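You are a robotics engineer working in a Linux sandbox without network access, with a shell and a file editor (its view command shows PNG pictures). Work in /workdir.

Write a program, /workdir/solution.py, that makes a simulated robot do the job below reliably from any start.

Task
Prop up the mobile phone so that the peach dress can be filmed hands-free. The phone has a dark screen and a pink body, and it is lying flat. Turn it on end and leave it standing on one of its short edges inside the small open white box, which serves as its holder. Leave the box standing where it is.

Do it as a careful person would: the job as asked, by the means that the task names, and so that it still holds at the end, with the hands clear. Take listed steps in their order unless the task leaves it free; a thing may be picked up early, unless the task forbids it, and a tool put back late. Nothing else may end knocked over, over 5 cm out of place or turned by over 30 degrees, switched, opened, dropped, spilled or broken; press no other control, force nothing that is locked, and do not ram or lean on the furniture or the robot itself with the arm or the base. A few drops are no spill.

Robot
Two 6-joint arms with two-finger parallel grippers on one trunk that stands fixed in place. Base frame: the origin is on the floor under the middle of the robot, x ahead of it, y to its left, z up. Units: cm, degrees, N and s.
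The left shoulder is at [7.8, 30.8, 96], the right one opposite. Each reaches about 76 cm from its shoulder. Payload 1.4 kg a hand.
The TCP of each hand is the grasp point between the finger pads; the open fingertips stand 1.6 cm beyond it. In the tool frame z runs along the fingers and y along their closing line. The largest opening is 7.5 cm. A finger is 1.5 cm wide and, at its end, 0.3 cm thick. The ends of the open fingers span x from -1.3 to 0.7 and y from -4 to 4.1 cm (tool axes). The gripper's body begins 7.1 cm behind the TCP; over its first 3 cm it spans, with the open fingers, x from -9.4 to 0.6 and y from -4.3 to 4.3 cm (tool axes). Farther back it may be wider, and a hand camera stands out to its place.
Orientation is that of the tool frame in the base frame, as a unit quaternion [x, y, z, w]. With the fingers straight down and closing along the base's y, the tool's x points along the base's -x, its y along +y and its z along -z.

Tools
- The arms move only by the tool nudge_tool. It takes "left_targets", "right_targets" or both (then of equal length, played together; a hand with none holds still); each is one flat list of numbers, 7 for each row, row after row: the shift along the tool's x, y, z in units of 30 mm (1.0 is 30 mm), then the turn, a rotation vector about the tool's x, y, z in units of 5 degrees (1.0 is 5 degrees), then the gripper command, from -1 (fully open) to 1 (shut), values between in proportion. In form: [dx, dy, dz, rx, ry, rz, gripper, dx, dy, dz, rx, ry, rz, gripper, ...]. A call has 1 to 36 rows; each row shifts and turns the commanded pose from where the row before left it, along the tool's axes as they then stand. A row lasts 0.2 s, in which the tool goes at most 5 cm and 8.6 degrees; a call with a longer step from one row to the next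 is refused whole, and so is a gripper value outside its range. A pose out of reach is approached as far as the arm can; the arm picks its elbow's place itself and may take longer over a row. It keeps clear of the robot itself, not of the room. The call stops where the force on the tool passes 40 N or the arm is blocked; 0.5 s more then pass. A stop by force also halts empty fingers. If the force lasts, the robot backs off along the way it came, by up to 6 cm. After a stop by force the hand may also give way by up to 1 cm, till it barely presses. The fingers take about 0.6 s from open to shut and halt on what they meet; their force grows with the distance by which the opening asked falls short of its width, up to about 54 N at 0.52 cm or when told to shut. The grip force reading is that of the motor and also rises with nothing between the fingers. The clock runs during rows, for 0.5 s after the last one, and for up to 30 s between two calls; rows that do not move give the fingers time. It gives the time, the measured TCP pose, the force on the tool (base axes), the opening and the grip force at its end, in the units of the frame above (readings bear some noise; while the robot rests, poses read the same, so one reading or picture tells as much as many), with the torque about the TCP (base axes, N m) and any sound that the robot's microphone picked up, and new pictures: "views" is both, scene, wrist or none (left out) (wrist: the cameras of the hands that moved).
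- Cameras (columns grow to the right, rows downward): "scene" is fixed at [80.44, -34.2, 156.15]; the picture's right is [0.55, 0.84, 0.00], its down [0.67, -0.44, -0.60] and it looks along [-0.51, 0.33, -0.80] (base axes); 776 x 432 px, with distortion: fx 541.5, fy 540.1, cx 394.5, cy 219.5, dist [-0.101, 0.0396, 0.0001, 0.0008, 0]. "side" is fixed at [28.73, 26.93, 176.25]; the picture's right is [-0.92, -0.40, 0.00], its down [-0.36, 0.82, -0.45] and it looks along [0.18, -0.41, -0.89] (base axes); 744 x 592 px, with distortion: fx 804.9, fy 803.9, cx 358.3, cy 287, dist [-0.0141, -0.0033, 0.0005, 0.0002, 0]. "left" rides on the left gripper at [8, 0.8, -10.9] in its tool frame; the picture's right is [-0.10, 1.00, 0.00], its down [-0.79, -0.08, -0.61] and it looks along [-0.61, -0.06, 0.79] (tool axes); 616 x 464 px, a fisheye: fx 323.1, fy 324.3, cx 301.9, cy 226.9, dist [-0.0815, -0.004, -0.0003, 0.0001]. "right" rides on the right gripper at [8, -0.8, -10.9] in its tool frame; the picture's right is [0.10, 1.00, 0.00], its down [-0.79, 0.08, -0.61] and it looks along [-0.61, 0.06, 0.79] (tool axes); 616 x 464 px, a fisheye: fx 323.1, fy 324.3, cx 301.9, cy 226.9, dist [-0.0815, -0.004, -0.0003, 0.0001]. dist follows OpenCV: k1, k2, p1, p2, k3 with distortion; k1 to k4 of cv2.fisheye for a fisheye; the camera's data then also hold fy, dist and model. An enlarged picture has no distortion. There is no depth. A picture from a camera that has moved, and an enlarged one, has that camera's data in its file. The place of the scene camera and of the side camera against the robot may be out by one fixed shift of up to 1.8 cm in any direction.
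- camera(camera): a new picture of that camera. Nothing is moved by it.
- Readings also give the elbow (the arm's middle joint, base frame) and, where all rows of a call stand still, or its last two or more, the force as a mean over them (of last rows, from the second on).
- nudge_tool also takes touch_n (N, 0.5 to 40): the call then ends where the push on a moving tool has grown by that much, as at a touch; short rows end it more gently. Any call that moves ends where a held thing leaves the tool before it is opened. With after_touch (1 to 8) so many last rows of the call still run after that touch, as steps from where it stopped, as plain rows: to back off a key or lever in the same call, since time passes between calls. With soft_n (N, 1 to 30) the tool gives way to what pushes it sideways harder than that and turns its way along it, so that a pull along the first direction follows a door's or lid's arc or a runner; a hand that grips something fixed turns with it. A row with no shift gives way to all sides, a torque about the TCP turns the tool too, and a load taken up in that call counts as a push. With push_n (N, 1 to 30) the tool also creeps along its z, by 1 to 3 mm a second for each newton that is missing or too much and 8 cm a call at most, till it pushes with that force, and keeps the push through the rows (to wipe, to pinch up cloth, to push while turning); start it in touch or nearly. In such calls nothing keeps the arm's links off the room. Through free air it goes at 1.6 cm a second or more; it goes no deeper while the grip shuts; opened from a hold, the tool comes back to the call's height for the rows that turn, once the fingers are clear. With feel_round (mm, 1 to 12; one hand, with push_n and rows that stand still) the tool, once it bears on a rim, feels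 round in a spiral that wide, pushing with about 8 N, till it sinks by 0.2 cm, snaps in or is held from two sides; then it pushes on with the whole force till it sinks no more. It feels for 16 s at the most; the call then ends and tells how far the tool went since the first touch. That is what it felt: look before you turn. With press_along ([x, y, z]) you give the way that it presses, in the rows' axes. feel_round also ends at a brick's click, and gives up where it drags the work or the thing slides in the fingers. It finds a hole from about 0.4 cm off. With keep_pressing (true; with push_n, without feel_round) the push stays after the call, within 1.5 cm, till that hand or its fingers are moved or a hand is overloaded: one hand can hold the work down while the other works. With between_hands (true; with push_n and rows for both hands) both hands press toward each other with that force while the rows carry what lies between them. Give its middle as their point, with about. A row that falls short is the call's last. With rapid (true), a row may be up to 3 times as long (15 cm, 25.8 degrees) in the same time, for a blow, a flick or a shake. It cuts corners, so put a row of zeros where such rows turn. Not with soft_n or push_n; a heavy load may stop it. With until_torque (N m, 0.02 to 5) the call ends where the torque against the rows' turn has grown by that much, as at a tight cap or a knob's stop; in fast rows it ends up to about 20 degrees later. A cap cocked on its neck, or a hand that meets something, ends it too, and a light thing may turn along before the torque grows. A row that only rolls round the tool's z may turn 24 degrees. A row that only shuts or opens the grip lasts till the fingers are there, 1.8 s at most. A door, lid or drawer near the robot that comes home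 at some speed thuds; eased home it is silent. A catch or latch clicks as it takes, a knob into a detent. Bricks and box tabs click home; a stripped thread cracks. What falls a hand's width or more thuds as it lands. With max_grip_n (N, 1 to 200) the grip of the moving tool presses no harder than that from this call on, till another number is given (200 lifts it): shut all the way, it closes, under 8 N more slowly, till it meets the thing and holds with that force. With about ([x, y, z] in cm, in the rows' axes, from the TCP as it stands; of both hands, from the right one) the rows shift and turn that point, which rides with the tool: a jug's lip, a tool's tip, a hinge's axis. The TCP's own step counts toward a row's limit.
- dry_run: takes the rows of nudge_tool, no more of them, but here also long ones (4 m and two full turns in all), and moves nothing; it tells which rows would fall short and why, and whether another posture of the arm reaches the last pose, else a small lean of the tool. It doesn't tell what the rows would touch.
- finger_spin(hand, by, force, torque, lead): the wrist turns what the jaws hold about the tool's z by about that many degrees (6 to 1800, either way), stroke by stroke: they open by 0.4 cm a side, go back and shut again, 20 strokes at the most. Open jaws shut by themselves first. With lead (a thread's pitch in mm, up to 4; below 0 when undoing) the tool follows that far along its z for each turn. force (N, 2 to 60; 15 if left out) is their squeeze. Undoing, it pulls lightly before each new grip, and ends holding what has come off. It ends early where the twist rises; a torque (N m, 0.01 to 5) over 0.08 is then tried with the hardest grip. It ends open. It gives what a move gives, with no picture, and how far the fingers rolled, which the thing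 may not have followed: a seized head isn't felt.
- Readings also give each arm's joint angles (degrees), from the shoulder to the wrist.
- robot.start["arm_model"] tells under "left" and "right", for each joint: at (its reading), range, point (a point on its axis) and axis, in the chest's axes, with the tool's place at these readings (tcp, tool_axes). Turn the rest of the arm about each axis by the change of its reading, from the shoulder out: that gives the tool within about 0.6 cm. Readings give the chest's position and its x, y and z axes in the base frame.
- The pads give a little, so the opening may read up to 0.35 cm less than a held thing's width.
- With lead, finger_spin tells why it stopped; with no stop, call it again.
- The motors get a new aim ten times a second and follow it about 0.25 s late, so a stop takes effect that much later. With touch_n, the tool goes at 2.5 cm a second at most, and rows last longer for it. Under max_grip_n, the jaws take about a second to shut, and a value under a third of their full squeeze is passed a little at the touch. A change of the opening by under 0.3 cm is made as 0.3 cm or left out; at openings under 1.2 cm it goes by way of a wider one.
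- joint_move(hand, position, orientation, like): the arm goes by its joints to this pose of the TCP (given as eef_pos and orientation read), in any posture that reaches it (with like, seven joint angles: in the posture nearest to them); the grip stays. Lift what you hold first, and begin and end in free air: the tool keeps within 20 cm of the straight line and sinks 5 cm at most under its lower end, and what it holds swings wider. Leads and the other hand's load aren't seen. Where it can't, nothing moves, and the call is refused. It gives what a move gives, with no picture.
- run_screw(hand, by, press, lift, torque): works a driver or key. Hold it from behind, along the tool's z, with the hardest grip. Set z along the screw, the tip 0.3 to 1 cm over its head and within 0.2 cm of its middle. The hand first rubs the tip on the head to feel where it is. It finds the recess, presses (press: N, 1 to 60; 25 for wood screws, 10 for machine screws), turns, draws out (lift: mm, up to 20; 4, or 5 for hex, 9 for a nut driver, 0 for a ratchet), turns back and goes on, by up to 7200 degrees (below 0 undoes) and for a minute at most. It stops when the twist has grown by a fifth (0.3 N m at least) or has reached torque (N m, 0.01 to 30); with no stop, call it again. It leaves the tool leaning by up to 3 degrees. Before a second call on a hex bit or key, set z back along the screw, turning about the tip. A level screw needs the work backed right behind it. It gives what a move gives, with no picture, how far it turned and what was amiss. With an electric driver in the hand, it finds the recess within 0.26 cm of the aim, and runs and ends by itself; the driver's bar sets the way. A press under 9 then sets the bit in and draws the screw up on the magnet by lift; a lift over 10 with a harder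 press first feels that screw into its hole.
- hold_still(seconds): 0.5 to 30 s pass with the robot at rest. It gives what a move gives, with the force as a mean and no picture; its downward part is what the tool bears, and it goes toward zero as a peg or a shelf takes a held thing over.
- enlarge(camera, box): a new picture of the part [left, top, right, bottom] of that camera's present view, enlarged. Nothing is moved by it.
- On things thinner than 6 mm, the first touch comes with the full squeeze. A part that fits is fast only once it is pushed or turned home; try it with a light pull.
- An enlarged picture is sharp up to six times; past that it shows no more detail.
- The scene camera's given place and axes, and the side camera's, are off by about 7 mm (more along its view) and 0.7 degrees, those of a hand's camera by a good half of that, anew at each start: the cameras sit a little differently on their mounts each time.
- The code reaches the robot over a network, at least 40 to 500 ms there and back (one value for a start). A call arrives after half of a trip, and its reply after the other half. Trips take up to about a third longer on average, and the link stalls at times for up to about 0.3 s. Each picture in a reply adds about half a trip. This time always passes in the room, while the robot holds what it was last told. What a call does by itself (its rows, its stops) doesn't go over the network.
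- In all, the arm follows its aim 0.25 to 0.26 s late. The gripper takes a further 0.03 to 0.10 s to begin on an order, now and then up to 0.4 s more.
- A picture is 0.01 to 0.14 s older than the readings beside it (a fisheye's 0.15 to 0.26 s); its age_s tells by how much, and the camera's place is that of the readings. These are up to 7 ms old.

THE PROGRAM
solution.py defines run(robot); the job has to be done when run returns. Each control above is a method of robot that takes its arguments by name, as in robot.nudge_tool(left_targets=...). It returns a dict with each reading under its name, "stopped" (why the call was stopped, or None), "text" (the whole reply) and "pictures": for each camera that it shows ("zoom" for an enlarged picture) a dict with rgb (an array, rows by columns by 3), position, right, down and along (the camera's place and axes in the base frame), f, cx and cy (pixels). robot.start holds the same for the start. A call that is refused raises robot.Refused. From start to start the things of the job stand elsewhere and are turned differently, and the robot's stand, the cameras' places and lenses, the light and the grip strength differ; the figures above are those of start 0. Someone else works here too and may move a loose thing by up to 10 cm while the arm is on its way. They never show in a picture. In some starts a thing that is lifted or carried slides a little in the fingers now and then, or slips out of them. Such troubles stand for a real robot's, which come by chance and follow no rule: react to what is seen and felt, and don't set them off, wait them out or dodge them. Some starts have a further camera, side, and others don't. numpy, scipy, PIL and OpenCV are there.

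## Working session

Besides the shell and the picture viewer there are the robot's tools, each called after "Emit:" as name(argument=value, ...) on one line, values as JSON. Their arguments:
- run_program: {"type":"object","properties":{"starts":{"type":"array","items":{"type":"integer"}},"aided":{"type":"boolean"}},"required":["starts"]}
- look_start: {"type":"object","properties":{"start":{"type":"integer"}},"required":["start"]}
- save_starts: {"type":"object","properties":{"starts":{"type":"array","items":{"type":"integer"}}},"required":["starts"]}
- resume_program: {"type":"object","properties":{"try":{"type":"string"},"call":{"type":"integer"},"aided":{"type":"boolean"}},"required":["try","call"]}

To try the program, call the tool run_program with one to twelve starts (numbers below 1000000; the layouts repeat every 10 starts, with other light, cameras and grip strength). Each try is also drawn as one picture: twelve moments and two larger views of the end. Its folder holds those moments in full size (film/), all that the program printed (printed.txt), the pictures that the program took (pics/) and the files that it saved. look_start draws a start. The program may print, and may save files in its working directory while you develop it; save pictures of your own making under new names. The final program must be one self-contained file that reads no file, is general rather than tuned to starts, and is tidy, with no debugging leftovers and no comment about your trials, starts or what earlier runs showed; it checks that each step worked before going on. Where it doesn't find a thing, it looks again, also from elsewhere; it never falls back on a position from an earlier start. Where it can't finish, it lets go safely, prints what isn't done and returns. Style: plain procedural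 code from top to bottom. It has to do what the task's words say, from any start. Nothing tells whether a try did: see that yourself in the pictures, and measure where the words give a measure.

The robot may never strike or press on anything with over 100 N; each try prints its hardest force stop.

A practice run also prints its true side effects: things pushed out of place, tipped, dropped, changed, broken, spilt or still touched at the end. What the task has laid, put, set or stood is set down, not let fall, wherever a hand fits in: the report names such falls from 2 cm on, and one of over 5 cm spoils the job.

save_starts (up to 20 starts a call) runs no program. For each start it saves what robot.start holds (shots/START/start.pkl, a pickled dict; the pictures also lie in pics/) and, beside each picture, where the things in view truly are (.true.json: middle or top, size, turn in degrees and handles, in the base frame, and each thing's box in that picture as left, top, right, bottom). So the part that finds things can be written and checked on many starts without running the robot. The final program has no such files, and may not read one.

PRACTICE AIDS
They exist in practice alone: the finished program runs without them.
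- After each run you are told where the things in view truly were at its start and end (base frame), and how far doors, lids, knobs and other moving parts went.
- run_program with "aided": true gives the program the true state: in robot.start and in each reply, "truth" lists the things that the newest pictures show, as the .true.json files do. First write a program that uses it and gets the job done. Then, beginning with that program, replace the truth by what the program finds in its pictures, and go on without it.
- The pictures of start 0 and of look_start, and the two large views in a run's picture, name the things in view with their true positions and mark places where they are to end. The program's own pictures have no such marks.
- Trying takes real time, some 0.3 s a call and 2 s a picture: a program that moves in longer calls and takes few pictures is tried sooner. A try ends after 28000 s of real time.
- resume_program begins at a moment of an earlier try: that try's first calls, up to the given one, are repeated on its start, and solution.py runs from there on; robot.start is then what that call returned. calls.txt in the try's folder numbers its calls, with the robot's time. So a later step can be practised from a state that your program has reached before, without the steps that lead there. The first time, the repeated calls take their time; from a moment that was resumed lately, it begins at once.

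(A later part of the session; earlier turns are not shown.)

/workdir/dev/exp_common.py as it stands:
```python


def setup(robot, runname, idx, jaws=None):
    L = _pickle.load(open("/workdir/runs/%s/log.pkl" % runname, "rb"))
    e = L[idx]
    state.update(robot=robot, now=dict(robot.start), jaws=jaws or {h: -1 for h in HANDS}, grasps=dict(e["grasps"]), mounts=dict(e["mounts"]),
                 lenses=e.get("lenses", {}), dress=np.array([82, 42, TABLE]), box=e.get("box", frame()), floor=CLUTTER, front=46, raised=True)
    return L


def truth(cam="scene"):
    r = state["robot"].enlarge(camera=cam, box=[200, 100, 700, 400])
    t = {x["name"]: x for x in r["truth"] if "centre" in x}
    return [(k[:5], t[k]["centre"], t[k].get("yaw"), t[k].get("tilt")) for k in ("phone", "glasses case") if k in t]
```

```bash
cd /workdir && cat src/d_vision.py src/e_motion.py
```

```text
# ---------------------------------------------------------------- pictures and edge models

def project(view, points):
    seen = (np.asarray(points, float) - view["position"]) @ np.array([view["right"], view["down"], view["along"]]).T
    k = view.get("dist")
    if k is not None and view.get("model") == "fisheye":
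        radius = np.hypot(seen[..., 0], seen[..., 1]) + 1e-9
        angle = np.arctan2(radius, seen[..., 2])
        scale = angle * np.polyval([*k[3::-1], 1], angle ** 2) / radius
        x, y = seen[..., 0] * scale, seen[..., 1] * scale
    else:
        x, y = (seen[..., i] / np.maximum(seen[..., 2], 1e-3) for i in (0, 1))
        if k is not None:
            r2 = np.minimum(x * x + y * y, 1.5)
            scale = np.polyval([k[4], k[1], k[0], 1], r2)
            x, y = (x * scale + 2 * k[2] * x * y + k[3] * (r2 + 2 * x * x),
                    y * scale + 2 * k[3] * x * y + k[2] * (r2 + 2 * y * y))
    return np.stack([view["f"] * x + view["cx"], view.get("fy", view["f"]) * y + view["cy"]], -1)


def in_picture(view, pixels):
    return ((pixels > 2) & (pixels < np.array(view["rgb"].shape[1::-1]) - 3)).all(-1)


def colours(view, pixels):
    pixels = np.clip(pixels, -1e4, 1e4).astype(np.float32)
    return cv2.remap(view["rgb"].astype(np.float32), pixels[..., 0], pixels[..., 1], cv2.INTER_LINEAR,
                     borderMode=cv2.BORDER_REPLICATE)


def moved(view, pose):
    """The same picture, with its camera moved by the pose."""
    axes = {key: pose[:3, :3] @ view[key] for key in ("right", "down", "along")}
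    return dict(view, position=apply(pose, view["position"]), **axes)


def pinkness(rgb):
    """How much colours are like the phone's body (0 to 1)."""
    red, green, blue = np.moveaxis(np.log(rgb + 5), -1, 0)
    red, blue = red - green, blue - green
    return (expit((red + blue - 0.07) / 0.025) * expit((red - 0.05) / 0.025)
            * expit((0.26 - red / 2 + blue / 2) / 0.025) * expit((green - 3.7) / 0.15))


def edge(start, end, out, dark_inside, spacing=0.4):
    """Rows of (point, direction, outward direction, whether the inner side is the darker) along an edge."""
    count = max(int(np.linalg.norm(end - start) / spacing), 4)
    points = start + np.linspace(0.06, 0.94, count)[:, None] * (end - start)
    return np.c_[points, np.tile(np.r_[unit(end - start), out, dark_inside], (count, 1))]


def outline(half, rounding, eye):
    """The outline of a block with rounded edges, as seen from the eye."""
    edges, core = [], half - rounding
    for k, si, sj in itertools.product(range(3), (1, -1), (1, -1)):
        i, j, axis = (k + 1) % 3, (k + 2) % 3, np.eye(3)[k]
        if (si * eye[i] > core[i]) != (sj * eye[j] > core[j]):
            middle = np.zeros(3)
            middle[i], middle[j] = si * core[i], sj * core[j]
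            out = unit(np.cross(axis, eye - middle))
            out *= np.sign(out[i] * si + out[j] * sj)
            middle += rounding * out
            edges.append(edge(middle - core[k] * axis, middle + core[k] * axis, out, 0))
    return edges


def top_rim(half):
    return [edge(half * (out + Z - along), half * (out + Z + along), out, 1)
            for out, along in ((X, Y), (-X, Y), (Y, X), (-Y, X))]


def phone_edges(eye):
    return np.vstack(outline(PHONE, 0.42, eye) + (top_rim(SCREEN) if unit(eye)[2] > 0.2 else []))


def box_edges(eye):
    return np.vstack(outline(BOX, 0.05, eye) + top_rim(BOX - [WALL, WALL, 0]))


def finger_edges(eye):
    """The outline of the open fingers, as their own camera sees them."""
    lines = [((0.2, 0, 1.63), (-0.55, 0, 1.63)), ((-0.93, 0, 1.29), (-1.81, 0, 0.31)),
             ((-2.12, 0, -0.14), (-2.76, 0, -1.17)), ((0.5, 0.27, 1.4), (0.5, 0.7, -1.0)),
             ((0.5, 0.84, -1.6), (0.5, 1.43, -2.8))]
    edges = []
    for side, line in itertools.product((1, -1), np.array(lines)):
        start, end = (line + OPEN / 2 * Y) * [1, side, 1]
        edges.append(edge(start, end, side * Y if line[0, 1] else Z - X, 1, np.linalg.norm(end - start) / 8.5))
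    return np.vstack(edges)


def edge_clues(view, model, pose, spread):
    """For each point of a model: how the pose moves it across its edge, and the edges found near it."""
    edges = model(apply(inverse(pose), view["position"]))
    points = apply(pose, edges[:, :3])
    visible = in_picture(view, project(view, points))
    if "hides" in view:
        visible &= ~view["hides"](view["position"], points)
    if visible.sum() < 8:
        return np.zeros((0, 6)), np.zeros((0, 5)), np.zeros((0, 5)), np.zeros((0, 1))
    edges, points = edges[visible], points[visible]
    pixels = project(view, points)
    along = project(view, points + 0.05 * edges[:, 3:6] @ pose[:3, :3].T) - pixels
    length, along = np.linalg.norm(along, axis=1)[:, None], unit(along)
    across = along[:, ::-1] * [-1, 1]
    slope = np.stack([100 * ((project(view, points + 0.01 * e) - pixels) * across).sum(1) for e in (X, Y, Z)], 1)
    outward = np.sign((slope * (edges[:, 6:9] @ pose[:3, :3].T)).sum(1))[:, None]
    across, slope = across * outward, slope * outward
    effect = np.c_[slope, np.radians(np.cross(points - pose[:3, 3], slope))] * spread
    reach = int(min(150, 6 + 2.5 * np.linalg.norm(effect, axis=1).max()))
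    steps = np.arange(-reach, reach + 1.0)
    scan = pixels[:, None] + steps[:, None] * across[:, None]
    profile = sum(colours(view, scan + k * along[:, None]) for k in (-1.5, 0, 1.5)) / 3
    change = gaussian_filter1d(profile, 1.0, axis=1, order=1)
    contrast = np.linalg.norm(change, axis=2) * ((edges[:, 9:] == 0) | (change.sum(2) > 0))
    trust = np.ones_like(contrast)
    if model is phone_edges:
        pink = pinkness(gaussian_filter1d(profile, 1.0, axis=1))
        rise = np.clip(5 * gaussian_filter1d(pink, 2.0, axis=1, order=1) * (2 * edges[:, 9:] - 1), 0, 1)
        contrast, trust = contrast + 5 * rise, 0.3 + 0.7 * rise
    inner = contrast[:, 1:-1]
    peaks = inner / (inner + 8) * trust[:, 1:-1] * ((inner > contrast[:, :-2]) & (inner >= contrast[:, 2:]))
    best = np.argsort(-peaks, axis=1)[:, :5]
    before, at, after = (np.take_along_axis(contrast, best + k, 1) for k in range(3))
    offset = steps[best + 1] + np.clip(0.5 * (before - after) / np.minimum(before - 2 * at + after, -1e-6), -0.5, 0.5)
    peaks = np.take_along_axis(peaks, best, 1)
    noise = np.hypot(0.5, 0.03 * np.linalg.norm(slope, axis=1))[:, None]
    return effect / noise, offset / noise, peaks, np.minimum(length / np.percentile(length, 70), 1)


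def fit(views, model, pose, spread, tries=300):
    """The pose at which an edge model suits the pictures best, and how well (0 to 1).

    spread: how far off the given pose may be, in cm along and in degrees about the base's axes."""
    random, spread, total = np.random.default_rng(0), np.array(spread, float), np.zeros(6)
    for count, size in ((tries, 1.0), (tries // 5, 0.4), (10, 0.15), (1, 0.04)):
        clues = [edge_clues(view, model, pose, spread * size) for view in views]
        effect, offset, weight, worth = (np.vstack(part) for part in zip(*clues))
        if len(effect) < 25:
            return pose, 0.0
        guesses = random.normal(size=(count, 6)) * size
        guesses[0] = 0
        widest = max(1.5, 0.3 * np.sqrt((effect ** 2).sum(1).mean()))
        effect = effect / size
        products = (effect[:, :, None] * effect[:, None]).reshape(-1, 36)
        for width in np.geomspace(widest, 1.0, 12):
            share = weight * np.exp(-0.5 * ((offset - (guesses @ effect.T)[..., None]) / width) ** 2)
            share *= 0.25 * worth / width ** 2 / (0.15 + share.sum(2, keepdims=True))
            normal = (share.sum(2) @ products).reshape(-1, 6, 6) + np.eye(6)
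            guesses = np.linalg.solve(normal, ((share * offset).sum(2) @ effect - total)[..., None])[..., 0]
        match = (weight * np.exp(-0.5 * ((offset - (guesses @ effect.T)[..., None]) / 1.5) ** 2)).max(2) @ worth[:, 0]
        best = np.argmax(match - ((guesses + total) ** 2).sum(1))
        total, step = total + guesses[best], guesses[best] * spread
        pose = frame(turn(step[3:]) @ pose[:3, :3], pose[:3, 3] + step[:3])
    return pose, match[best] / worth.sum()


def rectangles(view, height, half, count):
    """The likeliest places (x, y, yaw) of a level rectangle at this height over the table's near part."""
    cell = 0.25
    x, y = np.meshgrid(np.arange(28, 85, cell), np.arange(-64, 56, cell), indexing="ij")
    pixels = project(view, np.stack([x, y, np.full_like(x, height)], -1))
    dx, dy = np.gradient(cv2.GaussianBlur(colours(view, pixels), (0, 0), 0.8), axis=(0, 1))
    xx, xy, yy = ((a * b).sum(2) * in_picture(view, pixels) for a, b in ((dx, dx), (dx, dy), (dy, dy)))
    kx, ky = np.meshgrid(*[np.arange(-36, 37) * cell] * 2, indexing="ij")
    yaws, scores = np.arange(0, 180, 5), []
    for c, s in zip(np.cos(np.radians(yaws)), np.sin(np.radians(yaws))):
        place = np.abs([c * kx + s * ky, c * ky - s * kx])
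        change = np.sqrt(np.abs([xx * c * c + 2 * xy * c * s + yy * s * s, xx * s * s - 2 * xy * c * s + yy * c * c]))
        score = 1
        for i in (0, 1):
            lines = np.maximum(change[i] - 1.5 * change[1 - i], 0)
            lines = cv2.dilate((lines / (lines + 5)).astype(np.float32), np.ones((3, 3)))
            sides = (np.abs(place[i] - half[i]) < 0.7 * cell) & (place[1 - i] < half[1 - i])
            score = score * cv2.filter2D(lines, -1, (sides / sides.sum()).astype(np.float32),
                                         borderType=cv2.BORDER_CONSTANT)
        scores.append(score)
    best, which, found = np.max(scores, 0), np.argmax(scores, 0), []
    for _ in range(count):
        i, j = np.unravel_index(best.argmax(), best.shape)
        found.append((x[i, j], y[i, j], yaws[which[i, j]]))
        best[max(i - 8, 0):i + 9, max(j - 8, 0):j + 9] = 0
    return found


def tint(view, pose, points):
    """The median log of red / green, of blue / green and of green at points of a thing."""
    logs = np.log(colours(view, project(view, apply(pose, points))[None])[0] + 5)
    return np.median(logs - logs[:, 1:2] * [1, 0, 1], 0)


def key_contrast(view, phone):
    """How clearly the record key's ring shows at the foot of the screen."""
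    angles = np.linspace(0, 2 * np.pi, 16, endpoint=False)
    circle = np.c_[np.cos(angles), np.sin(angles), 0 * angles]
    middles = [(dx - 5.8, dy, SCREEN[2]) for dx in (-0.3, -0.15, 0, 0.15, 0.3) for dy in (-0.15, 0, 0.15)]
    ring, around = (np.log(colours(view, project(view, apply(phone, np.array(middles)[:, None] + r * circle))).mean(2) + 10)
                    for r in (0.45, 0.85))
    return np.abs(np.median(ring - around, 1)).max()


def lens_contrast(view, phone):
    """How clearly the dark block of lenses shows on the back."""
    block = np.array([(x, -2.35, -PHONE[2]) for x in np.linspace(4.4, 6.4, 9)])
    return tint(view, phone, block * [1, -1, 1])[1] - tint(view, phone, block)[1]


# ---------------------------------------------------------------- moving

def call(name, **arguments):
    reply = getattr(state["robot"], name)(**arguments)
    state["now"].update(reply)
    return reply


def tool(hand):
    now = state["now"]
    return frame(Rotation.from_quat(now[hand + "_orientation"]).as_matrix(), now[hand + "_eef_pos"])


def follow(hand, poses, pace=2.0, **options):
    """Move the tool from where it is through these poses, pace cm a row. False if it was stopped."""
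    rows, last = [], tool(hand)
    for pose in poses:
        step = inverse(last) @ pose
        shift, spin = step[:3, 3], turn_of(step[:3, :3])
        count = int(max(np.linalg.norm(shift) / pace, np.linalg.norm(spin) / 7)) + 1
        rows += [[*turn(-spin * k / count) @ shift / count / 3, *spin / count / 5, state["jaws"][hand]] for k in range(count)]
        last = pose
    rows += 2 * [[0, 0, 0, 0, 0, 0, state["jaws"][hand]]]
    for first in range(0, len(rows), 36):
        reply = call("nudge_tool", **{hand + "_targets": np.ravel(rows[first:first + 36]).tolist()}, **options)
        if reply["stopped"]:
            log("stopped", hand, reply["stopped"])  #D
            return False
    return True


def set_jaws(hand, *openings):
    """Take the jaws through these openings, and give the one they come to."""
    commands = [1 - 2 * opening / OPEN for opening in (*openings, openings[-1])]
    state["jaws"][hand] = commands[-1]
    call("nudge_tool", **{hand + "_targets": [value for command in commands for value in (0, 0, 0, 0, 0, 0, command)]})
    return state["now"][hand + "_opening"]


def holding(hand):
    """Whether the jaws still stand open by what they gripped."""
    if state["now"][hand + "_opening"] < 0.4:
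        state["grasps"][hand] = None
    return state["grasps"][hand] is not None


def burden(hand, poses):
    """Balls that cover an arm with its fingertips and with the phone, if it holds that."""
    centres, radii = arm_balls(hand, poses, state["now"][hand + "_opening"])
    points = np.array([[-0.5, 4, 0.5], [-0.5, -4, 0.5]])
    if holding(hand):
        points = apply(inverse(state["grasps"][hand]), np.array(list(itertools.product((-1, 0, 1), (-1, 1), (0,)))) * PHONE)
    return np.concatenate([centres, apply(poses, points)], -2), np.r_[radii, np.ones(len(points))]


def travel(hand, goal):
    """Go to a pose joint by joint, on an arc that keeps off the box, the clutter and the other arm."""
    start, other = tool(hand), burden(OTHER[hand], tool(OTHER[hand]))
    first, last = joints(hand, start)[0], joints(hand, goal)[0]
    sweep = links(hand, first + np.linspace(0, 1, 21)[:, None] * (last - first))[0]
    steps = inverse(sweep[:-1]) @ sweep[1:]
    rows = np.maximum(np.linalg.norm(steps[:, :3, 3], axis=1) / 2.5, np.linalg.norm(turn_of(steps[:, :3, :3]), axis=1) / 5.5)
    share = np.linspace(0, 1, int(25 * rows.max()) + 3)
    share = 0.5 * share + 0.25 * (1 - np.cos(np.pi * share))
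    direct = links(hand, first + share[:, None] * (last - first))[0]
    arcs = []
    for rise, pull in itertools.product((0, 3, 6, 10, 15), (0, 6, 12)):
        poses = shifted(direct, np.sin(np.pi * share)[:, None] ** 0.7 * (rise * Z + pull * inward(hand, direct)))
        balls = burden(hand, poses)
        spare = np.min([joints(hand, poses)[1], room(balls, state["floor"]), gap(balls, other)], 0)
        wanted = np.minimum(2.5, np.minimum(spare[0] + 6 * share, spare[-1] + 6 * (1 - share)))
        arcs.append(((spare - wanted).min() - (rise + pull) / 20, rise, pull, poses))
    merit, rise, pull, poses = max(arcs, key=lambda arc: arc[0])
    log("travel", hand, "%.1f" % merit, rise, pull, len(poses))  #D
    return follow(hand, [*poses[1:-1], goal], pace=4)


def park(hand):
    goal = frame(np.diag([-1, 1, -1]), [27, 1.25 * shoulder(hand)[1], 101])
    if np.linalg.norm(tool(hand)[:3, 3] - goal[:3, 3]) > 4:
        travel(hand, goal)
```

```bash
cd /workdir && cat src/f_look.py src/g_task.py src/z_debug.py
```

```text
# ---------------------------------------------------------------- looking

def lens(camera):
    """The camera's data as it stands now."""
    view = state["lenses"][camera]
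    return moved(view, tool(camera) @ state["mounts"][camera]) if camera in HANDS else view


def picture(camera, pose=None, half=None):
    """A new picture: the whole view, or the part of it round a block. None if that is out of view."""
    if pose is None:
        view = call("camera", camera=camera)
        log_picture(camera, view, camera)  #D
        view = view["pictures"][camera]
    else:
        whole = lens(camera)
        pixels = project(whole, apply(pose, np.array(list(itertools.product((-1, 1), repeat=3))) * half))
        low, high = np.maximum(pixels.min(0), 0), np.minimum(pixels.max(0), whole["rgb"].shape[1::-1])
        if (high - low).min() < 20:
            return None
        trim = np.maximum(high - low - 400, 0) / 2
        low, high = low + trim, high - trim
        view = call("enlarge", camera=camera, box=np.r_[low, high].astype(int).tolist())
        if camera in HANDS and np.linalg.norm(view["pictures"]["zoom"]["position"] - apply(tool(camera), state["lenses"][camera]["position"])) > 0.3: log("  still moving", view["pictures"]["zoom"]["position"] - apply(tool(camera), state["lenses"][camera]["position"]))  #D
        log_picture(camera, view, "zoom")  #D
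        view = view["pictures"]["zoom"]
    if camera in HANDS:
        view = moved(view, tool(camera) @ state["mounts"][camera] @ inverse(tool(camera)))
    return view


def check_mount(hand):
    """Measure where the hand's camera really sits, from how it sees the open fingers."""
    view = moved(picture(hand, shifted(tool(hand), -0.5 * tool(hand)[:3, 2]), [2.2, 5.5, 2.2]), inverse(tool(hand)))
    fingers, quality = fit([view], finger_edges, frame(), [0.6, 0.6, 0.6, 0.4, 0.4, 0.4], 150)
    log("mount", hand, "%.2f" % quality, fingers[:3, 3], turn_of(fingers[:3, :3]))  #D
    if quality > 0.55:
        state["mounts"][hand] = inverse(fingers) @ state["mounts"][hand]
    return quality > 0.55


def table_points(view, far):
    points = np.array(list(itertools.product(range(48, far, 2), range(30 - far, far - 29, 2), [TABLE])))
    return points[in_picture(view, project(view, points))]


def find_dress(views):
    """The middle of what is peach on the table; the table's far side if nothing is."""
    found = [100 * X[None]]
    for view in views:
        points = table_points(view, 100)
        red, green, blue = np.log(colours(view, project(view, points)[None])[0] + 5).T
        found.append(points[(red - green > 0.26) & (red + blue - 2 * green > 0.15) & (green > 4.4)])
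    return np.median(np.vstack(found), 0)


def is_white(red, green, blue):
    return green > 0.05 and blue - red > 0.15


def is_pink(red, green, blue):
    return red + blue > 0.03 and red > -0.15


def search(view, model, half, heights, suits, tilt):
    """The best fit in a whole picture of a thing whose top has the right colour against the table, or None."""
    table, best = tint(view, frame(), table_points(view, 64)), (0.12, None)
    rim = np.vstack(top_rim(half - [0.17, 0.17, 0]))[:, :3]
    for height in heights:
        for x, y, yaw in rectangles(view, height + half[2], half - 0.25, 4):
            pose, quality = fit([view], model, frame(turn(yaw * Z), [x, y, height]), [0.8, 0.8, 1, tilt, tilt, 3], 100)
            if quality > best[0] and suits(*(tint(view, pose, rim) - table)):
                best = (quality, pose)
    return best[1]


def level(pose, height):
    return frame(turn(heading(pose[:3, 0]) * Z) @ turn(180 * (pose[2, 2] < 0) * X), [*pose[:2, 3], height])


def see_box(camera, guess, slack):
    """The box as a camera sees it near a guess, or None."""
    view = None if guess is None else picture(camera, guess, BOX + 1 + 2 * slack)
    if view is None:
        return None
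    box, quality = fit([view], box_edges, guess, slack * np.array([1, 1, 1, 1.5, 1.5, 2.5]))
    note_fit(pose=box, box=True, prior=guess)  #D
    log("box", camera, "%.2f" % quality, box[:3, 3], turn_of(box[:3, :3]), box[:3, 3] - guess[:3, 3])  #D
    return box if quality > 0.45 else None


def find_phone(camera, view):
    """The lying phone as a camera sees it, with its x toward the camera end, and how well; or None."""
    guess = search(view, phone_edges, PHONE, [TABLE + REST + PHONE[2], TABLE + PHONE[2]], is_pink, 3)
    close = None if guess is None else picture(camera, guess, PHONE + 1.5)
    if close is None:
        return None
    face = np.array(list(itertools.product(range(-4, 5), (-1, 0, 1), [PHONE[2]])))
    face_down = np.median(pinkness(colours(close, project(close, apply(guess, face))[None]))) > 0.5
    phone, quality = fit([close], phone_edges, guess @ frame(turn(180 * face_down * X)), [0.7, 0.7, 0.7, 5, 5, 2])
    ends = [phone, phone @ frame(turn(180 * Z))]
    marks = [(lens_contrast if face_down else key_contrast)(close, end) for end in ends]
    note_fit(pose=phone)  #D
    log("phone", camera, "%.2f" % quality, phone[:3, 3], phone[:3, 2], heading(ends[np.argmax(marks)][:3, 0]).round(), np.array(marks))  #D
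    return (quality, ends[np.argmax(marks)]) if quality > 0.22 and max(marks) > 0.15 else None


def see_phone(hand, guess, slack, tilt, least=0.24):
    """The phone as a hand's own camera sees it near a guess, or None."""
    view = picture(hand, guess, PHONE + 1.5 * slack)
    if view is None:
        return None
    pose, quality = fit([view], phone_edges, guess, [slack] * 3 + [tilt] * 3)
    note_fit(guess=guess, pose=pose, view=view)  #D
    log("see", hand, "%.2f" % quality, pose[:3, 3] - guess[:3, 3], turn_of(pose[:3, :3] @ guess[:3, :3].T))  #D
    return pose if quality > least else None


def behind_wall(eye, points):
    """Which points inside the box its walls hide from the eye, in the box's frame."""
    at_rim = points + (eye - points) * ((BOX[2] - points[:, 2]) / (eye[2] - points[:, 2]))[:, None]
    return (points[:, 2] < BOX[2]) & (np.abs(at_rim[:, :2]) > BOX[:2] - WALL).any(1)


def views_at_box(boxes, top):
    """New pictures of the box and the space above it, set in the box's frame; boxes follows where each shows it."""
    views = {}
    for camera, box in boxes.items():
        view = picture(camera, box @ frame(place=(top - BOX[2]) / 2 * Z), [BOX[0] + 2, BOX[1] + 2, (top + BOX[2]) / 2])
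        if view is not None:
            box, quality = fit([view], box_edges, box, [0.4, 0.4, 0.3, 0.4, 0.4, 2], 100)
            note_fit(pose=box, box=True, prior=boxes[camera])  #D
            log("  reg", camera, "%.2f" % quality, box[:3, 3] - boxes[camera][:3, 3])  #D
            if quality > 0.38:
                boxes[camera], views[camera] = box, dict(moved(view, inverse(box)), hides=behind_wall)
                views[camera]["entry"], views[camera]["box"] = _LOG[-1], box  #D
    return views


def foot_height(phone):
    """How far the foot of a phone, given in the box's frame, is above the box's floor."""
    return apply(phone, -PHONE[0] * X)[2] + BOX[2] - WALL


def stands_in(boxes):
    """Whether the cameras show the phone standing on a short edge in the box."""
    views = list(views_at_box(dict(boxes), 12).values())
    if not views:
        return False
    phone, quality = max((fit(views, phone_edges, standing((facing, lean), 0), [1, 0.5, 0.3, 2, 8, 8])
                          for facing in (0, 180) for lean in (-9, 9)), key=lambda item: item[1])
    log_rel(views, phone, phone, quality, 1, 8)  #D
    return quality > 0.2 and abs(foot_height(phone)) < 1.2 and angle_between(phone[:3, 0], Z) < 32


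def survey():
    """Look for the box and, unless a hand has it, the phone: by the fixed cameras, then from elsewhere.

    Gives the box as each fixed camera sees it (None if it is not found), and the phone: its pose if it is
    lying, else "held", "standing" or None."""
    free, fixed = [hand for hand in HANDS if not holding(hand)], [camera for camera in state["lenses"] if camera not in HANDS]
    boxes, phone = None, None if len(free) == 2 else "held"
    for hand, aside in [(None, 0)] + [(hand, aside) for aside in (0, -20, 20) for hand in free]:
        if hand is not None:
            travel(hand, best_watch(hand, np.array([state["front"] + 6, aside, TABLE]), X, [tool(OTHER[hand])]))
        views = {camera: picture(camera) for camera in ([hand] if hand else fixed)}
        seen = {camera: see_box(camera, search(view, box_edges, BOX, [TABLE + BOX[2]], is_white, 0.7), 0.7)
                for camera, view in views.items()}
        seen = {camera: box for camera, box in seen.items() if box is not None}
        if seen and boxes is None:
            state["box"] = level(next(iter(seen.values())), TABLE + BOX[2])
            state["box"][:2, 3] = np.mean([box[:2, 3] for box in seen.values()], 0)
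            boxes = {} if hand else seen
        if phone is None and state["floor"] > CLUTTER and stands_in(seen):
            phone = "standing"
        if phone is None:
            phone = lying_phone(views, seen)
        if boxes is not None and phone is not None:
            break
    return boxes, phone


def lying_phone(views, boxes):
    """The lying phone from the camera that shows it best, or None. The box's known height mends that camera's."""
    found = [(*item, camera) for camera, view in views.items() for item in [find_phone(camera, view)] if item]
    if not found:
        return None
    _, phone, camera = max(found, key=lambda item: item[0])
    if camera in boxes:
        phone = shifted(phone, state["box"][:3, 3] - boxes[camera][:3, 3])
    state["raised"], state["floor"] = phone[2, 3] > TABLE + 1.5, CLUTTER
    if abs(phone[2, 2]) < np.cos(np.radians(8)):
        return phone
    state["raised"] = phone[2, 3] > TABLE + 2.5
    return level(phone, TABLE + PHONE[2] + REST * state["raised"])


# ---------------------------------------------------------------- the steps

TIPS = np.array([[x, y, 1.6] for y in (-OPEN / 2, OPEN / 2) for x in (-0.7, 0.45)])


def fingertips(lying, pose):
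    """The near finger's gap to the lying phone, and the heights of the near and the far tip over its upper face."""
    tips = apply(inverse(lying) @ pose, TIPS).reshape(2, 2, 3)
    near, far = sorted((finger[finger[:, 2].argmin()] - 0.45 * Z for finger in tips), key=lambda tip: tip[1])
    return -PHONE[1] - near[1] + max(-near[2] - 0.95, 0) * (far[2] - near[2]) / OPEN, near[2], far[2]


def straddling(lying, grasp, roll, finger, height, gap):
    """The rolled grasp with one tip (1 near, 2 far) at this height and the near finger at this gap."""
    pose = lying @ frame(turn(roll * X)) @ grasp
    pose = shifted(pose, (height - fingertips(lying, pose)[finger]) * lying[:3, 2])
    return shifted(pose, (fingertips(lying, pose)[0] - gap) * lying[:3, 1])


def straddle(hand, phone, grasp):
    """Bring the barely wider jaws round the phone. Gives the phone as last seen, or None if that failed.

    The near finger goes down beside it and closes up to its edge, which leads the far finger past the other."""
    half_turn, normal = outward(hand, phone), phone[:3, 2]
    lean, roll = slant(), best_roll(hand, phone, grasp)[1]
    log("roll", best_roll(hand, phone, grasp))  #D
    beside, past, home = (-1.5, (lean, 2, -0.9), 1.9 - 0.04 * roll) if state["raised"] else (-0.75, (3, 2, -0.7), 1.0)
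    grasp, left = half_turn @ grasp, dict(aim=5, lower=4, push=4, pass_edge=3, sink=2)
    while phone is not None:
        lying, pose, force = phone @ half_turn, tool(hand), state["now"][hand + "_wrist_force"][2]
        gap, near, far = fingertips(lying, pose)
        log(" tips", np.array([gap, near, far]), "along %.2f" % (inverse(lying) @ pose @ inverse(grasp))[0, 3], "spare %.0f" % joints(hand, pose)[1], state["now"][hand + "_wrist_force"])  #D
        if near < 0.4 and gap < -0.3 or far < -0.1 and gap > 0.6 or angle_between(phone[:3, 2], normal) > 5 or force > 12:
            return None
        if far < -0.45:
            step, goals = "sink", [straddling(lying, grasp, roll, 2, -home, 0.05)]
            if not left[step] or far < 0.45 - home and np.linalg.norm(turn_of((inverse(pose) @ goals[0])[:3, :3])) < 3:
                return phone if far < -0.55 else None
        elif near < beside + 0.45 and gap > 0.1 and left["pass_edge"] == 3:
            step, goals = "push", [shifted(pose, (gap + 0.25) * lying[:3, 1] + max(0.55 - far, 0) * lying[:3, 2])]
        elif near < beside + 0.45:
            step, goals = "pass_edge", [straddling(lying, grasp, *past, -0.1)]
        else:
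            step, goals = "aim", [straddling(lying, grasp, lean, 1, height, 1.1) for height in (min(near, 2.8), 1.0)]
            miss = inverse(pose) @ goals[1]
            if near < -0.3 or gap > 0.65 and np.linalg.norm(miss[:3, 3]) < 1.1 and np.linalg.norm(turn_of(miss[:3, :3])) < 3:
                step, goals = "lower", [straddling(lying, grasp, lean, 1, beside, np.clip(gap, 0.3, 1.0))]
            elif near < 1:
                goals = [shifted(pose, (1.5 - near) * lying[:3, 2]), goals[1]]
        left[step] -= 1
        if left[step] < 0 or not follow(hand, goals, pace=0.5 if near < 2 else 1.2):
            return None
        phone = see_phone(hand, phone, 0.7, 3)
    return None


def pick(phone):
    """Take the lying phone by its width and lift it."""
    merit, hand, grasp = best_pick(phone)
    log("plan", "%.1f" % merit, hand, grasp[:3, 3], grasp[:3, 0])  #D
    if hand is None:
        return False
    park(OTHER[hand])
    set_jaws(hand, OPEN)
    travel(hand, over(hand, rolled(hand, phone, grasp, slant())))
    check_mount(hand)
    for _ in range(3):
        phone = see_phone(hand, phone, 2.0, 4, 0.3)
        if phone is None:
            break
        between = straddle(hand, phone, grasp)
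        if between is not None:
            width = set_jaws(hand, 0)
            log(" shut", width)  #D
            if width > 6.5:
                state["grasps"][hand], state["rest"] = inverse(between) @ tool(hand), between
                follow(hand, [backed(shifted(tool(hand), 1.5 * Z), 1), over(hand, tool(hand))], pace=1.0)
                return holding(hand)
            set_jaws(hand, OPEN)
        follow(hand, [backed(shifted(tool(hand), 2 * Z), 2), over(hand, rolled(hand, phone, grasp, slant()))], pace=1.0)
    return False


def held(hand):
    """The phone as the camera of the hand that holds it sees it, or None."""
    phone = see_phone(hand, tool(hand) @ inverse(state["grasps"][hand]), 0.8, 6, 0.2) if holding(hand) else None
    if phone is not None:
        state["grasps"][hand] = inverse(phone) @ tool(hand)
    return phone


def take(taker, phone, hold):
    """From a view of the phone in the other hand, go in and grip it by its faces; draw back if that misses."""
    state["jaws"][taker] = 1 - 2 * AJAR / OPEN
    if follow(taker, [phone @ backed(hold, 11), phone @ backed(hold, 6.5)], pace=1.5):
        phone = see_phone(taker, phone, 0.9, 2.5)
        if phone is not None and follow(taker, [phone @ backed(hold, 4.5), phone @ hold], pace=0.8):
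            width = set_jaws(taker, 3, 2, 1, 0)
            log("taken", width, state["now"][taker + "_wrist_force"])  #D
            state["grasps"][taker] = hold
            if 0.6 < width < 1.4 and held(taker) is not None and 3.6 < state["grasps"][taker][0, 3] < 7.2:
                log("hold", state["grasps"][taker][:3, 3])  #D
                return True
            state["grasps"][taker] = None
            set_jaws(taker, AJAR)
    follow(taker, [backed(tool(taker), 10)], pace=1.5)
    set_jaws(taker, OPEN)
    return False


def hand_over(giver):
    """Pass the phone to the other hand, which takes it by its faces at the camera end."""
    taker = OTHER[giver]
    if held(giver) is None:
        return False
    grasp, holds = state["grasps"][giver], rank_holds(taker)
    meeting = best_meeting(giver, grasp, tool(giver), holds, meeting_places())[1]
    if meeting is None:
        return False
    merit, meeting, hold = best_meeting(giver, grasp, tool(giver), holds, np.r_[[meeting], meeting_places(meeting)])
    log("meeting %.1f" % merit, meeting[:3, 3], heading(-hold[:3, 2]).round(), hold[2, 1])  #D
    park(taker)
    travel(giver, meeting @ grasp)
    set_jaws(taker, OPEN)
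    for choice in range(3):
        phone = held(giver)
        if phone is None:
            return False
        travel(taker, rank_peeks(taker, phone, hold)[choice])
        check_mount(taker)
        seen = see_phone(taker, phone, 2, 5, 0.2) if holding(giver) else None
        if seen is not None and take(taker, seen, hold):
            state["grasps"][giver], away = None, -np.sign(grasp[2, 2]) * phone[:3, 2]
            set_jaws(giver, OPEN)
            follow(giver, [backed(shifted(tool(giver), 3 * away), 1), backed(shifted(tool(giver), 6 * away), 5)], pace=1.0)
            return holding(taker)
    return False


def lower_into_box(hand, way, boxes):
    """Steer the phone down to the box's floor by how the cameras see it against the box. True if it got there."""
    box, grasp = state["box"], state["grasps"][hand]
    guess, spread, wanted = inverse(box) @ tool(hand) @ inverse(grasp), [2.2] * 3 + [5] * 3, HOVER
    for _ in range(12):
        views = views_at_box(boxes, guess[2, 3] + PHONE[0] + spread[2] + 0.5)
        if not holding(hand) or OTHER[hand] not in views:
            return False
        phone, quality = fit(list(views.values()), phone_edges, guess, spread)
        log_rel(list(views.values()), guess, phone, quality, 0, 0)  #D
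        if quality < 0.18:
            return False
        height, force = foot_height(phone), state["now"][hand + "_wrist_force"][2]
        goal = standing(way, height)
        miss = np.abs(apply(goal, -PHONE[0] * X) - apply(phone, -PHONE[0] * X))
        twist = np.linalg.norm(turn_of(goal[:3, :3] @ phone[:3, :3].T))
        log("  height %.1f" % height, "miss", miss, "%.1f" % twist, state["now"][hand + "_wrist_force"])  #D
        if wanted < 0 and height < 1.7:
            return True
        if force > 9 or wanted < INSIDE and height > wanted + 2.5:
            return False
        if wanted > INSIDE:
            sure = np.linalg.norm(phone[:3, 3] - guess[:3, 3]) < 0.8
            aligned = sure and miss[0] < 0.8 and miss[1] < 0.35 and twist < 3 and height < INSIDE + 2.5
            heights = [INSIDE + 0.5, INSIDE - 2.5] if aligned else [HOVER, INSIDE + 1.5]
        else:
            heights = [max(height - 3.5, 1.5) if height > 2.7 else -0.3]
        start, wanted = tool(hand), heights[-1]
        place = shifted(box, apply(start, inverse(grasp)[:3, 3]) - apply(box, phone[:3, 3]))
        in_hand = inverse(place @ phone) @ start
        if not follow(hand, [place @ standing(way, height) @ in_hand for height in heights], pace=0.7):
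            return False
        guess = inverse(place) @ tool(hand) @ inverse(in_hand)
        spread = [1.2, 1.2, 1.2, 3, 3, 3] if wanted > INSIDE else [0.5, 0.5, 0.15, 2, 2, 2]
    return False


def put(hand, boxes):
    """Stand the held phone in the box, while the other hand's camera watches, and let go."""
    idle, box, grasp = OTHER[hand], state["box"], state["grasps"][hand]
    merit, way = best_put(hand, grasp)
    log("put %.1f" % merit, way)  #D
    hover, down = (box @ standing(way, height) @ grasp for height in (HOVER, 0))
    hover = shifted(hover, 3 * Z + 3 * inward(hand, hover))
    travel(idle, best_watch(idle, box[:3, 3] + 7 * Z, box[:3, 0], [tool(hand), hover, down]))
    travel(hand, hover)
    boxes = {**boxes, idle: see_box(idle, box, 2)}
    if boxes[idle] is None:
        return False
    boxes = {camera: pose @ frame(turn(180 * (pose[:3, 0] @ box[:3, 0] < 0) * Z)) for camera, pose in boxes.items()}
    done = lower_into_box(hand, way, boxes)
    if holding(hand) and not done:
        follow(hand, [shifted(tool(hand), (hover[2, 3] - tool(hand)[2, 3]) * Z)], pace=1.0)
        return False
    state["grasps"][hand], state["floor"] = None, TABLE + 2 * PHONE[0] + 1
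    set_jaws(hand, *np.linspace(state["now"][hand + "_opening"] + 0.4, max(state["now"][hand + "_opening"] + 0.4, AJAR), 8).clip(0, OPEN))
    follow(hand, [backed(shifted(tool(hand), 2 * Z), 3), backed(shifted(tool(hand), 6 * Z), 7)], pace=1.0)
    park(hand)
    return done


def run(robot):
    start = robot.start
    state.update(robot=robot, now=dict(start), jaws={hand: -1 for hand in HANDS}, grasps={hand: None for hand in HANDS},
                 mounts={hand: frame() for hand in HANDS}, lenses=dict(start["pictures"]), box=frame(), floor=CLUTTER,
                 front=46, dress=find_dress(start["pictures"].values()))
    for hand in HANDS:
        state["lenses"][hand] = moved(start["pictures"][hand], inverse(tool(hand)))
    failures = 0
    while failures < 6:
        boxes, phone = survey()
        hand = next((hand for hand in HANDS if holding(hand)), None)
        if boxes is None or phone is None:
            print("not found")
            break
        if not isinstance(phone, str):
            if "rest" not in state:
                state["front"] = max(phone[0, 3] - 8, 44)
            worked = pick(phone)
        elif phone == "standing":
            for hand in HANDS:
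                park(hand)
            return print("The phone stands in the box.")
        elif hand is None:
            worked = False
        elif leaves_foot_free(state["grasps"][hand]):
            worked = put(hand, boxes)
        else:
            worked = hand_over(hand)
        if not worked:
            log("FAILED")  #D
            print("failed at %.0f" % state["now"]["clock"])  #D
            failures += 1
            for hand in HANDS:
                if not holding(hand):
                    park(hand)


import pickle as _pickle, traceback as _tb
np.set_printoptions(precision=2, suppress=True, linewidth=200)
_LOG = []
_TRUE = {}


def log(*a):
    print("%5.1f" % state["now"]["clock"], *a, file=open("log.txt", "a"))


def log_rel(views, guess, phone, quality, slack, tilt):
    for v in views:
        v["entry"]["fits"].append(dict(pose=v["box"] @ phone, rel=phone, guess=guess, group=views[0]["entry"]["n"], slack=slack, tilt=tilt))
    t = {x["name"]: x for e in _LOG[-3:] for x in e["truth"] or [] if "centre" in x and len(x.get("size", [])) == 3}
    extra = ""
    if "phone" in t and "small gift box" in t:
        b = t["small gift box"]
        extra = "true %s tilt %s" % (np.abs(apply(inverse(frame(turn(b["yaw"] * Z), b["centre"])), t["phone"]["centre"])) * [np.sign(phone[0, 3]), np.sign(phone[1, 3]), 1], t["phone"].get("tilt"))
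    log(" rel %.2f" % quality, "centre", phone[:3, 3], extra, "foot", apply(phone, -PHONE[0] * X), "up", phone[:3, 0], "moved", phone[:3, 3] - guess[:3, 3], turn_of(phone[:3, :3] @ guess[:3, :3].T))


def log_picture(camera, reply, key):
    _LOG.append(dict(cam=camera, pic=reply["pictures"][key], tools={h: tool(h) for h in HANDS}, mounts=dict(state["mounts"]),
                     grasps=dict(state["grasps"]), box=state["box"], lenses={c: dict(v, rgb=v["rgb"][:, :, :0]) for c, v in state["lenses"].items()}, truth=reply.get("truth"), clock=state["now"]["clock"], n=len(_LOG)))
    for t in reply.get("truth") or []:
        if "centre" in t and len(t.get("size", [])) == 3 and t["name"] in ("phone", "small gift box", "glasses case"):
            v = (t["centre"], t.get("yaw"), t.get("tilt"))
            if t["name"] not in _TRUE or np.abs(np.subtract(_TRUE[t["name"]][0], v[0])).max() > 0.35:
                log("      TRUE", t["name"], *v)
                _TRUE[t["name"]] = v


def note_fit(view=None, **k):
    _LOG[-1].setdefault("fits", []).append(k)


_run = run


def run(robot):
    _LOG.clear(); _TRUE.clear()
    try:
        _run(robot)
    except Exception:
        print(_tb.format_exc()[-900:])
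    _pickle.dump(_LOG, open("log.pkl", "wb"))
```

```bash
cd /workdir && ls runs | tail -30 && cat lg.sh mkexp.sh && X=' reg\|still' ./lg.sh 014_start24 0 200 | cut -c1-170 | head -90
```

```text
008_start7
009_start7
010_start0
010_start11
010_start13
010_start15
010_start16
010_start18
010_start2
010_start7
011_start11
012_start11
012_start14
012_start20
012_start22
012_start4
012_start6
013_start14
013_start20
013_start21
013_start22
013_start4
013_start6
014_start23
014_start24
014_start26
014_start30
014_start31
014_start32
015_start32
#!/bin/bash
# lg.sh run t0 t1 : compact log between two clock times
awk -v a=${2:-0} -v b=${3:-9999} '$1+0>=a && $1+0<=b' /workdir/runs/$1/log.txt | grep -v "${X:- reg}" | awk '/ see /{printf "[%s] ", $4; next} / box (scene|side)/{printf "{%s %s} ", $3, $4; next} {print}' | sed 's/np.float64//g; s/  */ /g' | cut -c1-${W:-150}
#!/bin/bash
cd /workdir; ./build.sh >/dev/null; cat dev/m.py dev/exp_common.py "$1" > solution.py; python3 -m py_compile solution.py
 0.0 TRUE phone [59.0, 11.0, 84.6] -90.0 0
 0.0 TRUE small gift box [52.8, -6.4, 84.8] 109.0 0
 0.0 TRUE glasses case [59.0, 11.0, 81.0] -90.0 0
{scene 0.72} {side 0.78} 0.0 phone scene 0.50 [58.66 11.56 82.47] [-0. -0. 1.] 91.0 [0.78 0.09]
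 0.0 phone side 0.56 [58.35 11.68 83.84] [ 0.02 -0. 1. ] 90.0 [1.06 0.02]
 0.0 plan -1.0 left [-1. 0. 0.] [ 0.94 0. -0.34]
 0.0 travel right 3.2 0 0 16
 12.9 travel left 1.1 0 0 27
 19.4 mount left 0.79 [ 0.36 0. -0.41] [-0.03 -0.13 0.01]
[0.49] 19.4 roll ((0.5127858119212618), 18)
 19.4 tips [ 4.53 7.48 10.37] along -9.54 spare 35 [-3.8, 0.8, -1.3]
[0.53] 24.4 tips [1.33 1.09 3.57] along 0.61 spare 14 [-0.9, 0.6, 2.1]
[0.44] 27.6 tips [ 1.89 -1.96 0.34] along 0.38 spare 15 [-2.8, 0.9, 0.7]
 30.6 TRUE phone [59.5, 11.0, 84.6] -88.0 0
[0.46] 30.6 tips [ 0.8 -2.06 0.21] along 0.39 spare 4 [6.1, -3.0, 1.0]
 33.1 TRUE phone [61.8, 11.0, 84.6] -78.0 0
 33.1 TRUE glasses case [60.7, 10.8, 81.0] -83.0 0
[0.08] [0.51] 35.3 roll ((-6.521221172725895), 18)
 35.3 tips [ 1.77 -0.08 2.22] along -0.60 spare -0 [-4.0, 0.6, 1.5]
[0.55] 37.5 tips [1.39 0.16 2.21] along -0.30 spare -0 [-4.5, 1.5, 2.5]
[0.57] 39.6 tips [0.66 1.9 4.12] along 0.11 spare -0 [-3.1, 1.1, 3.6]
[0.49] 42.4 tips [2.27 0.41 2.81] along -1.19 spare 6 [9.8, -3.6, 1.7]
[0.19] [0.50] 47.3 roll ((-6.501865811824155), 18)
 47.3 tips [1.66 4.3 7.12] along -0.66 spare -0 [3.7, -1.8, -0.9]
[0.05] 51.6 FAILED
 51.6 travel left -0.1 0 0 27
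{scene 0.71} {side 0.77} 58.1 phone scene 0.49 [61.45 11.62 82.54] [ 0. -0. 1.] 102.0 [0.9 0.04]
 58.1 phone side 0.56 [61.12 11.66 83.83] [0.01 0. 1. ] 102.0 [1.16 0.02]
 58.1 plan -1.4 left [-1. 0. 0.] [ 0.87 0. -0.5 ]
 66.9 travel left 0.0 0 0 24
 72.8 mount left 0.76 [ 0.01 -0.01 -0. ] [-0.02 -0.1 -0.02]
[0.47] 72.8 roll ((-0.7518594519225084), 18)
 72.8 tips [3.42 6.85 9.76] along -11.31 spare 39 [-4.5, 0.5, -1.0]
[0.51] 78.0 tips [1.79 1.09 3.55] along 0.39 spare 12 [-3.2, 1.2, 1.7]
[0.46] 81.2 tips [ 2. -2.1 0.18] along 0.21 spare 9 [-1.3, 0.1, 0.9]
 83.8 TRUE phone [63.6, 11.1, 84.6] -68.0 0
 83.8 TRUE glasses case [61.8, 10.8, 81.0] -77.0 0
[0.08] [0.04] 88.8 FAILED
 88.8 travel left 0.1 0 0 23
{scene 0.71} {side 0.77} 95.1 phone scene 0.50 [63.31 11.82 82.58] [-0. 0. 1.] 112.0 [0.8 0.03]
 95.1 phone side 0.56 [62.97 11.85 83.8 ] [ 0.02 -0. 1. ] 112.0 [1.22 0.02]
 95.1 plan -1.7 left [-1. 0. 0.] [ 0.79 0. -0.62]
103.7 travel left 0.0 0 0 22
109.2 mount left 0.82 [-0.01 0.01 -0.01] [-0.04 -0.07 0. ]
[0.48] 109.2 roll ((-0.050569148549605814), 18)
109.2 tips [3.11 5.38 8.19] along -12.37 spare 52 [-4.6, 0.0, -0.5]
[0.48] 114.5 tips [1.99 0.75 3.13] along 0.31 spare 13 [-3.0, 1.3, 0.2]
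[0.42] 117.6 tips [ 1.94 -1.91 0.35] along 0.23 spare 11 [-13.4, 4.2, 0.3]
120.6 TRUE phone [65.0, 11.4, 84.6] -60.0 0
120.6 TRUE glasses case [63.3, 10.9, 81.0] -69.0 0
[0.09] 126.0 stopped left stopped in row 17 (left hand): the arm was blocked; the commanded pose is now the measured one
126.0 TRUE phone [56.0, 25.3, 80.5] -52.0 0
[0.11] 126.0 FAILED
126.0 travel left 0.0 0 0 22
{scene 0.72} {side 0.77} 132.2 phone scene 0.50 [55.63 26.06 78.66] [-0.01 -0. 1. ] 128.0 [0.44 0.03]
132.2 phone side 0.54 [55.29 25.99 79.8 ] [0. 0.01 1. ] 128.0 [0.98 0.02]
132.2 plan 0.6 left [-3. 0. 0.] [ 0.94 0. -0.34]
140.8 travel left 0.0 0 0 16
145.1 mount left 0.84 [0.09 0.01 0.02] [-0.01 -0.07 -0.01]
[0.48] 145.1 roll ((1.5779145649770068), 2)
145.1 tips [2.7 7.87 9.79] along -11.65 spare 47 [-2.3, 0.2, 0.3]
[0.46] 150.2 tips [2.02 0.43 1.82] along 0.27 spare 25 [-1.9, 0.8, 1.7]
[0.44] 153.6 tips [1.67 0.35 1.72] along 0.16 spare 21 [-5.3, 0.5, -0.6]
[0.43] 156.1 tips [ 1.1 -0.45 0.98] along 0.00 spare 22 [0.5, -2.2, 1.4]
[0.43] 158.7 tips [-0.01 -0.69 0.72] along -0.19 spare 19 [-6.8, 0.7, -0.4]
161.0 TRUE phone [56.7, 25.7, 80.5] -47.0 0
[0.42] 161.0 tips [ 0.7 -1.77 -1.37] along -0.30 spare 5 [14.9, -1.8, 1.0]
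166.2 TRUE phone [56.1, 25.2, 80.5] -51.0 0
[0.42] 166.2 roll ((0.07200960451665092), 2)
166.2 tips [4.55 4.87 6.03] along -11.02 spare 41 [-1.6, -0.3, -3.0]
[0.46] 170.6 tips [0.01 2.73 4.61] along 0.60 spare 21 [-1.5, 0.7, 1.0]
[0.45] 173.1 tips [1.03 1.34 2.75] along -0.05 spare 18 [1.0, 0.8, 2.5]
[0.43] 176.0 tips [ 1.13 -0.8 0.56] along -0.24 spare 21 [-0.6, 0.2, 0.5]
[0.43] 178.6 tips [ 1.14 -0.8 0.4 ] along -0.15 spare 18 [-8.7, 0.3, 1.2]
[0.45] 181.2 tips [ 0.02 -0.73 0.36] along -0.02 spare 13 [-7.3, 0.1, 0.8]
183.5 TRUE phone [57.1, 25.8, 80.5] -45.0 0
[0.43] 183.5 tips [ 0.69 -1.81 -1.21] along -0.17 spare 4 [13.9, -2.5, 0.9]
188.7 TRUE phone [56.7, 25.6, 80.5] -47.0 0
[0.42] 188.7 roll ((-2.329787737426794), 2)
188.7 tips [4.3 4.3 5.43] along -11.61 spare 42 [-2.0, -0.5, -3.3]
[0.47] 193.2 tips [-0.81 4.81 6.74] along 1.30 spare 12 [-3.1, 1.6, 1.0]
[0.45] 196.3 tips [1.09 0.71 2.14] along -0.20 spare 15 [-0.2, 0.1, 0.5]
[0.41] 198.8 tips [ 1.12 -0.86 0.55] along -0.25 spare 18 [-1.2, 0.2, 1.2]
```

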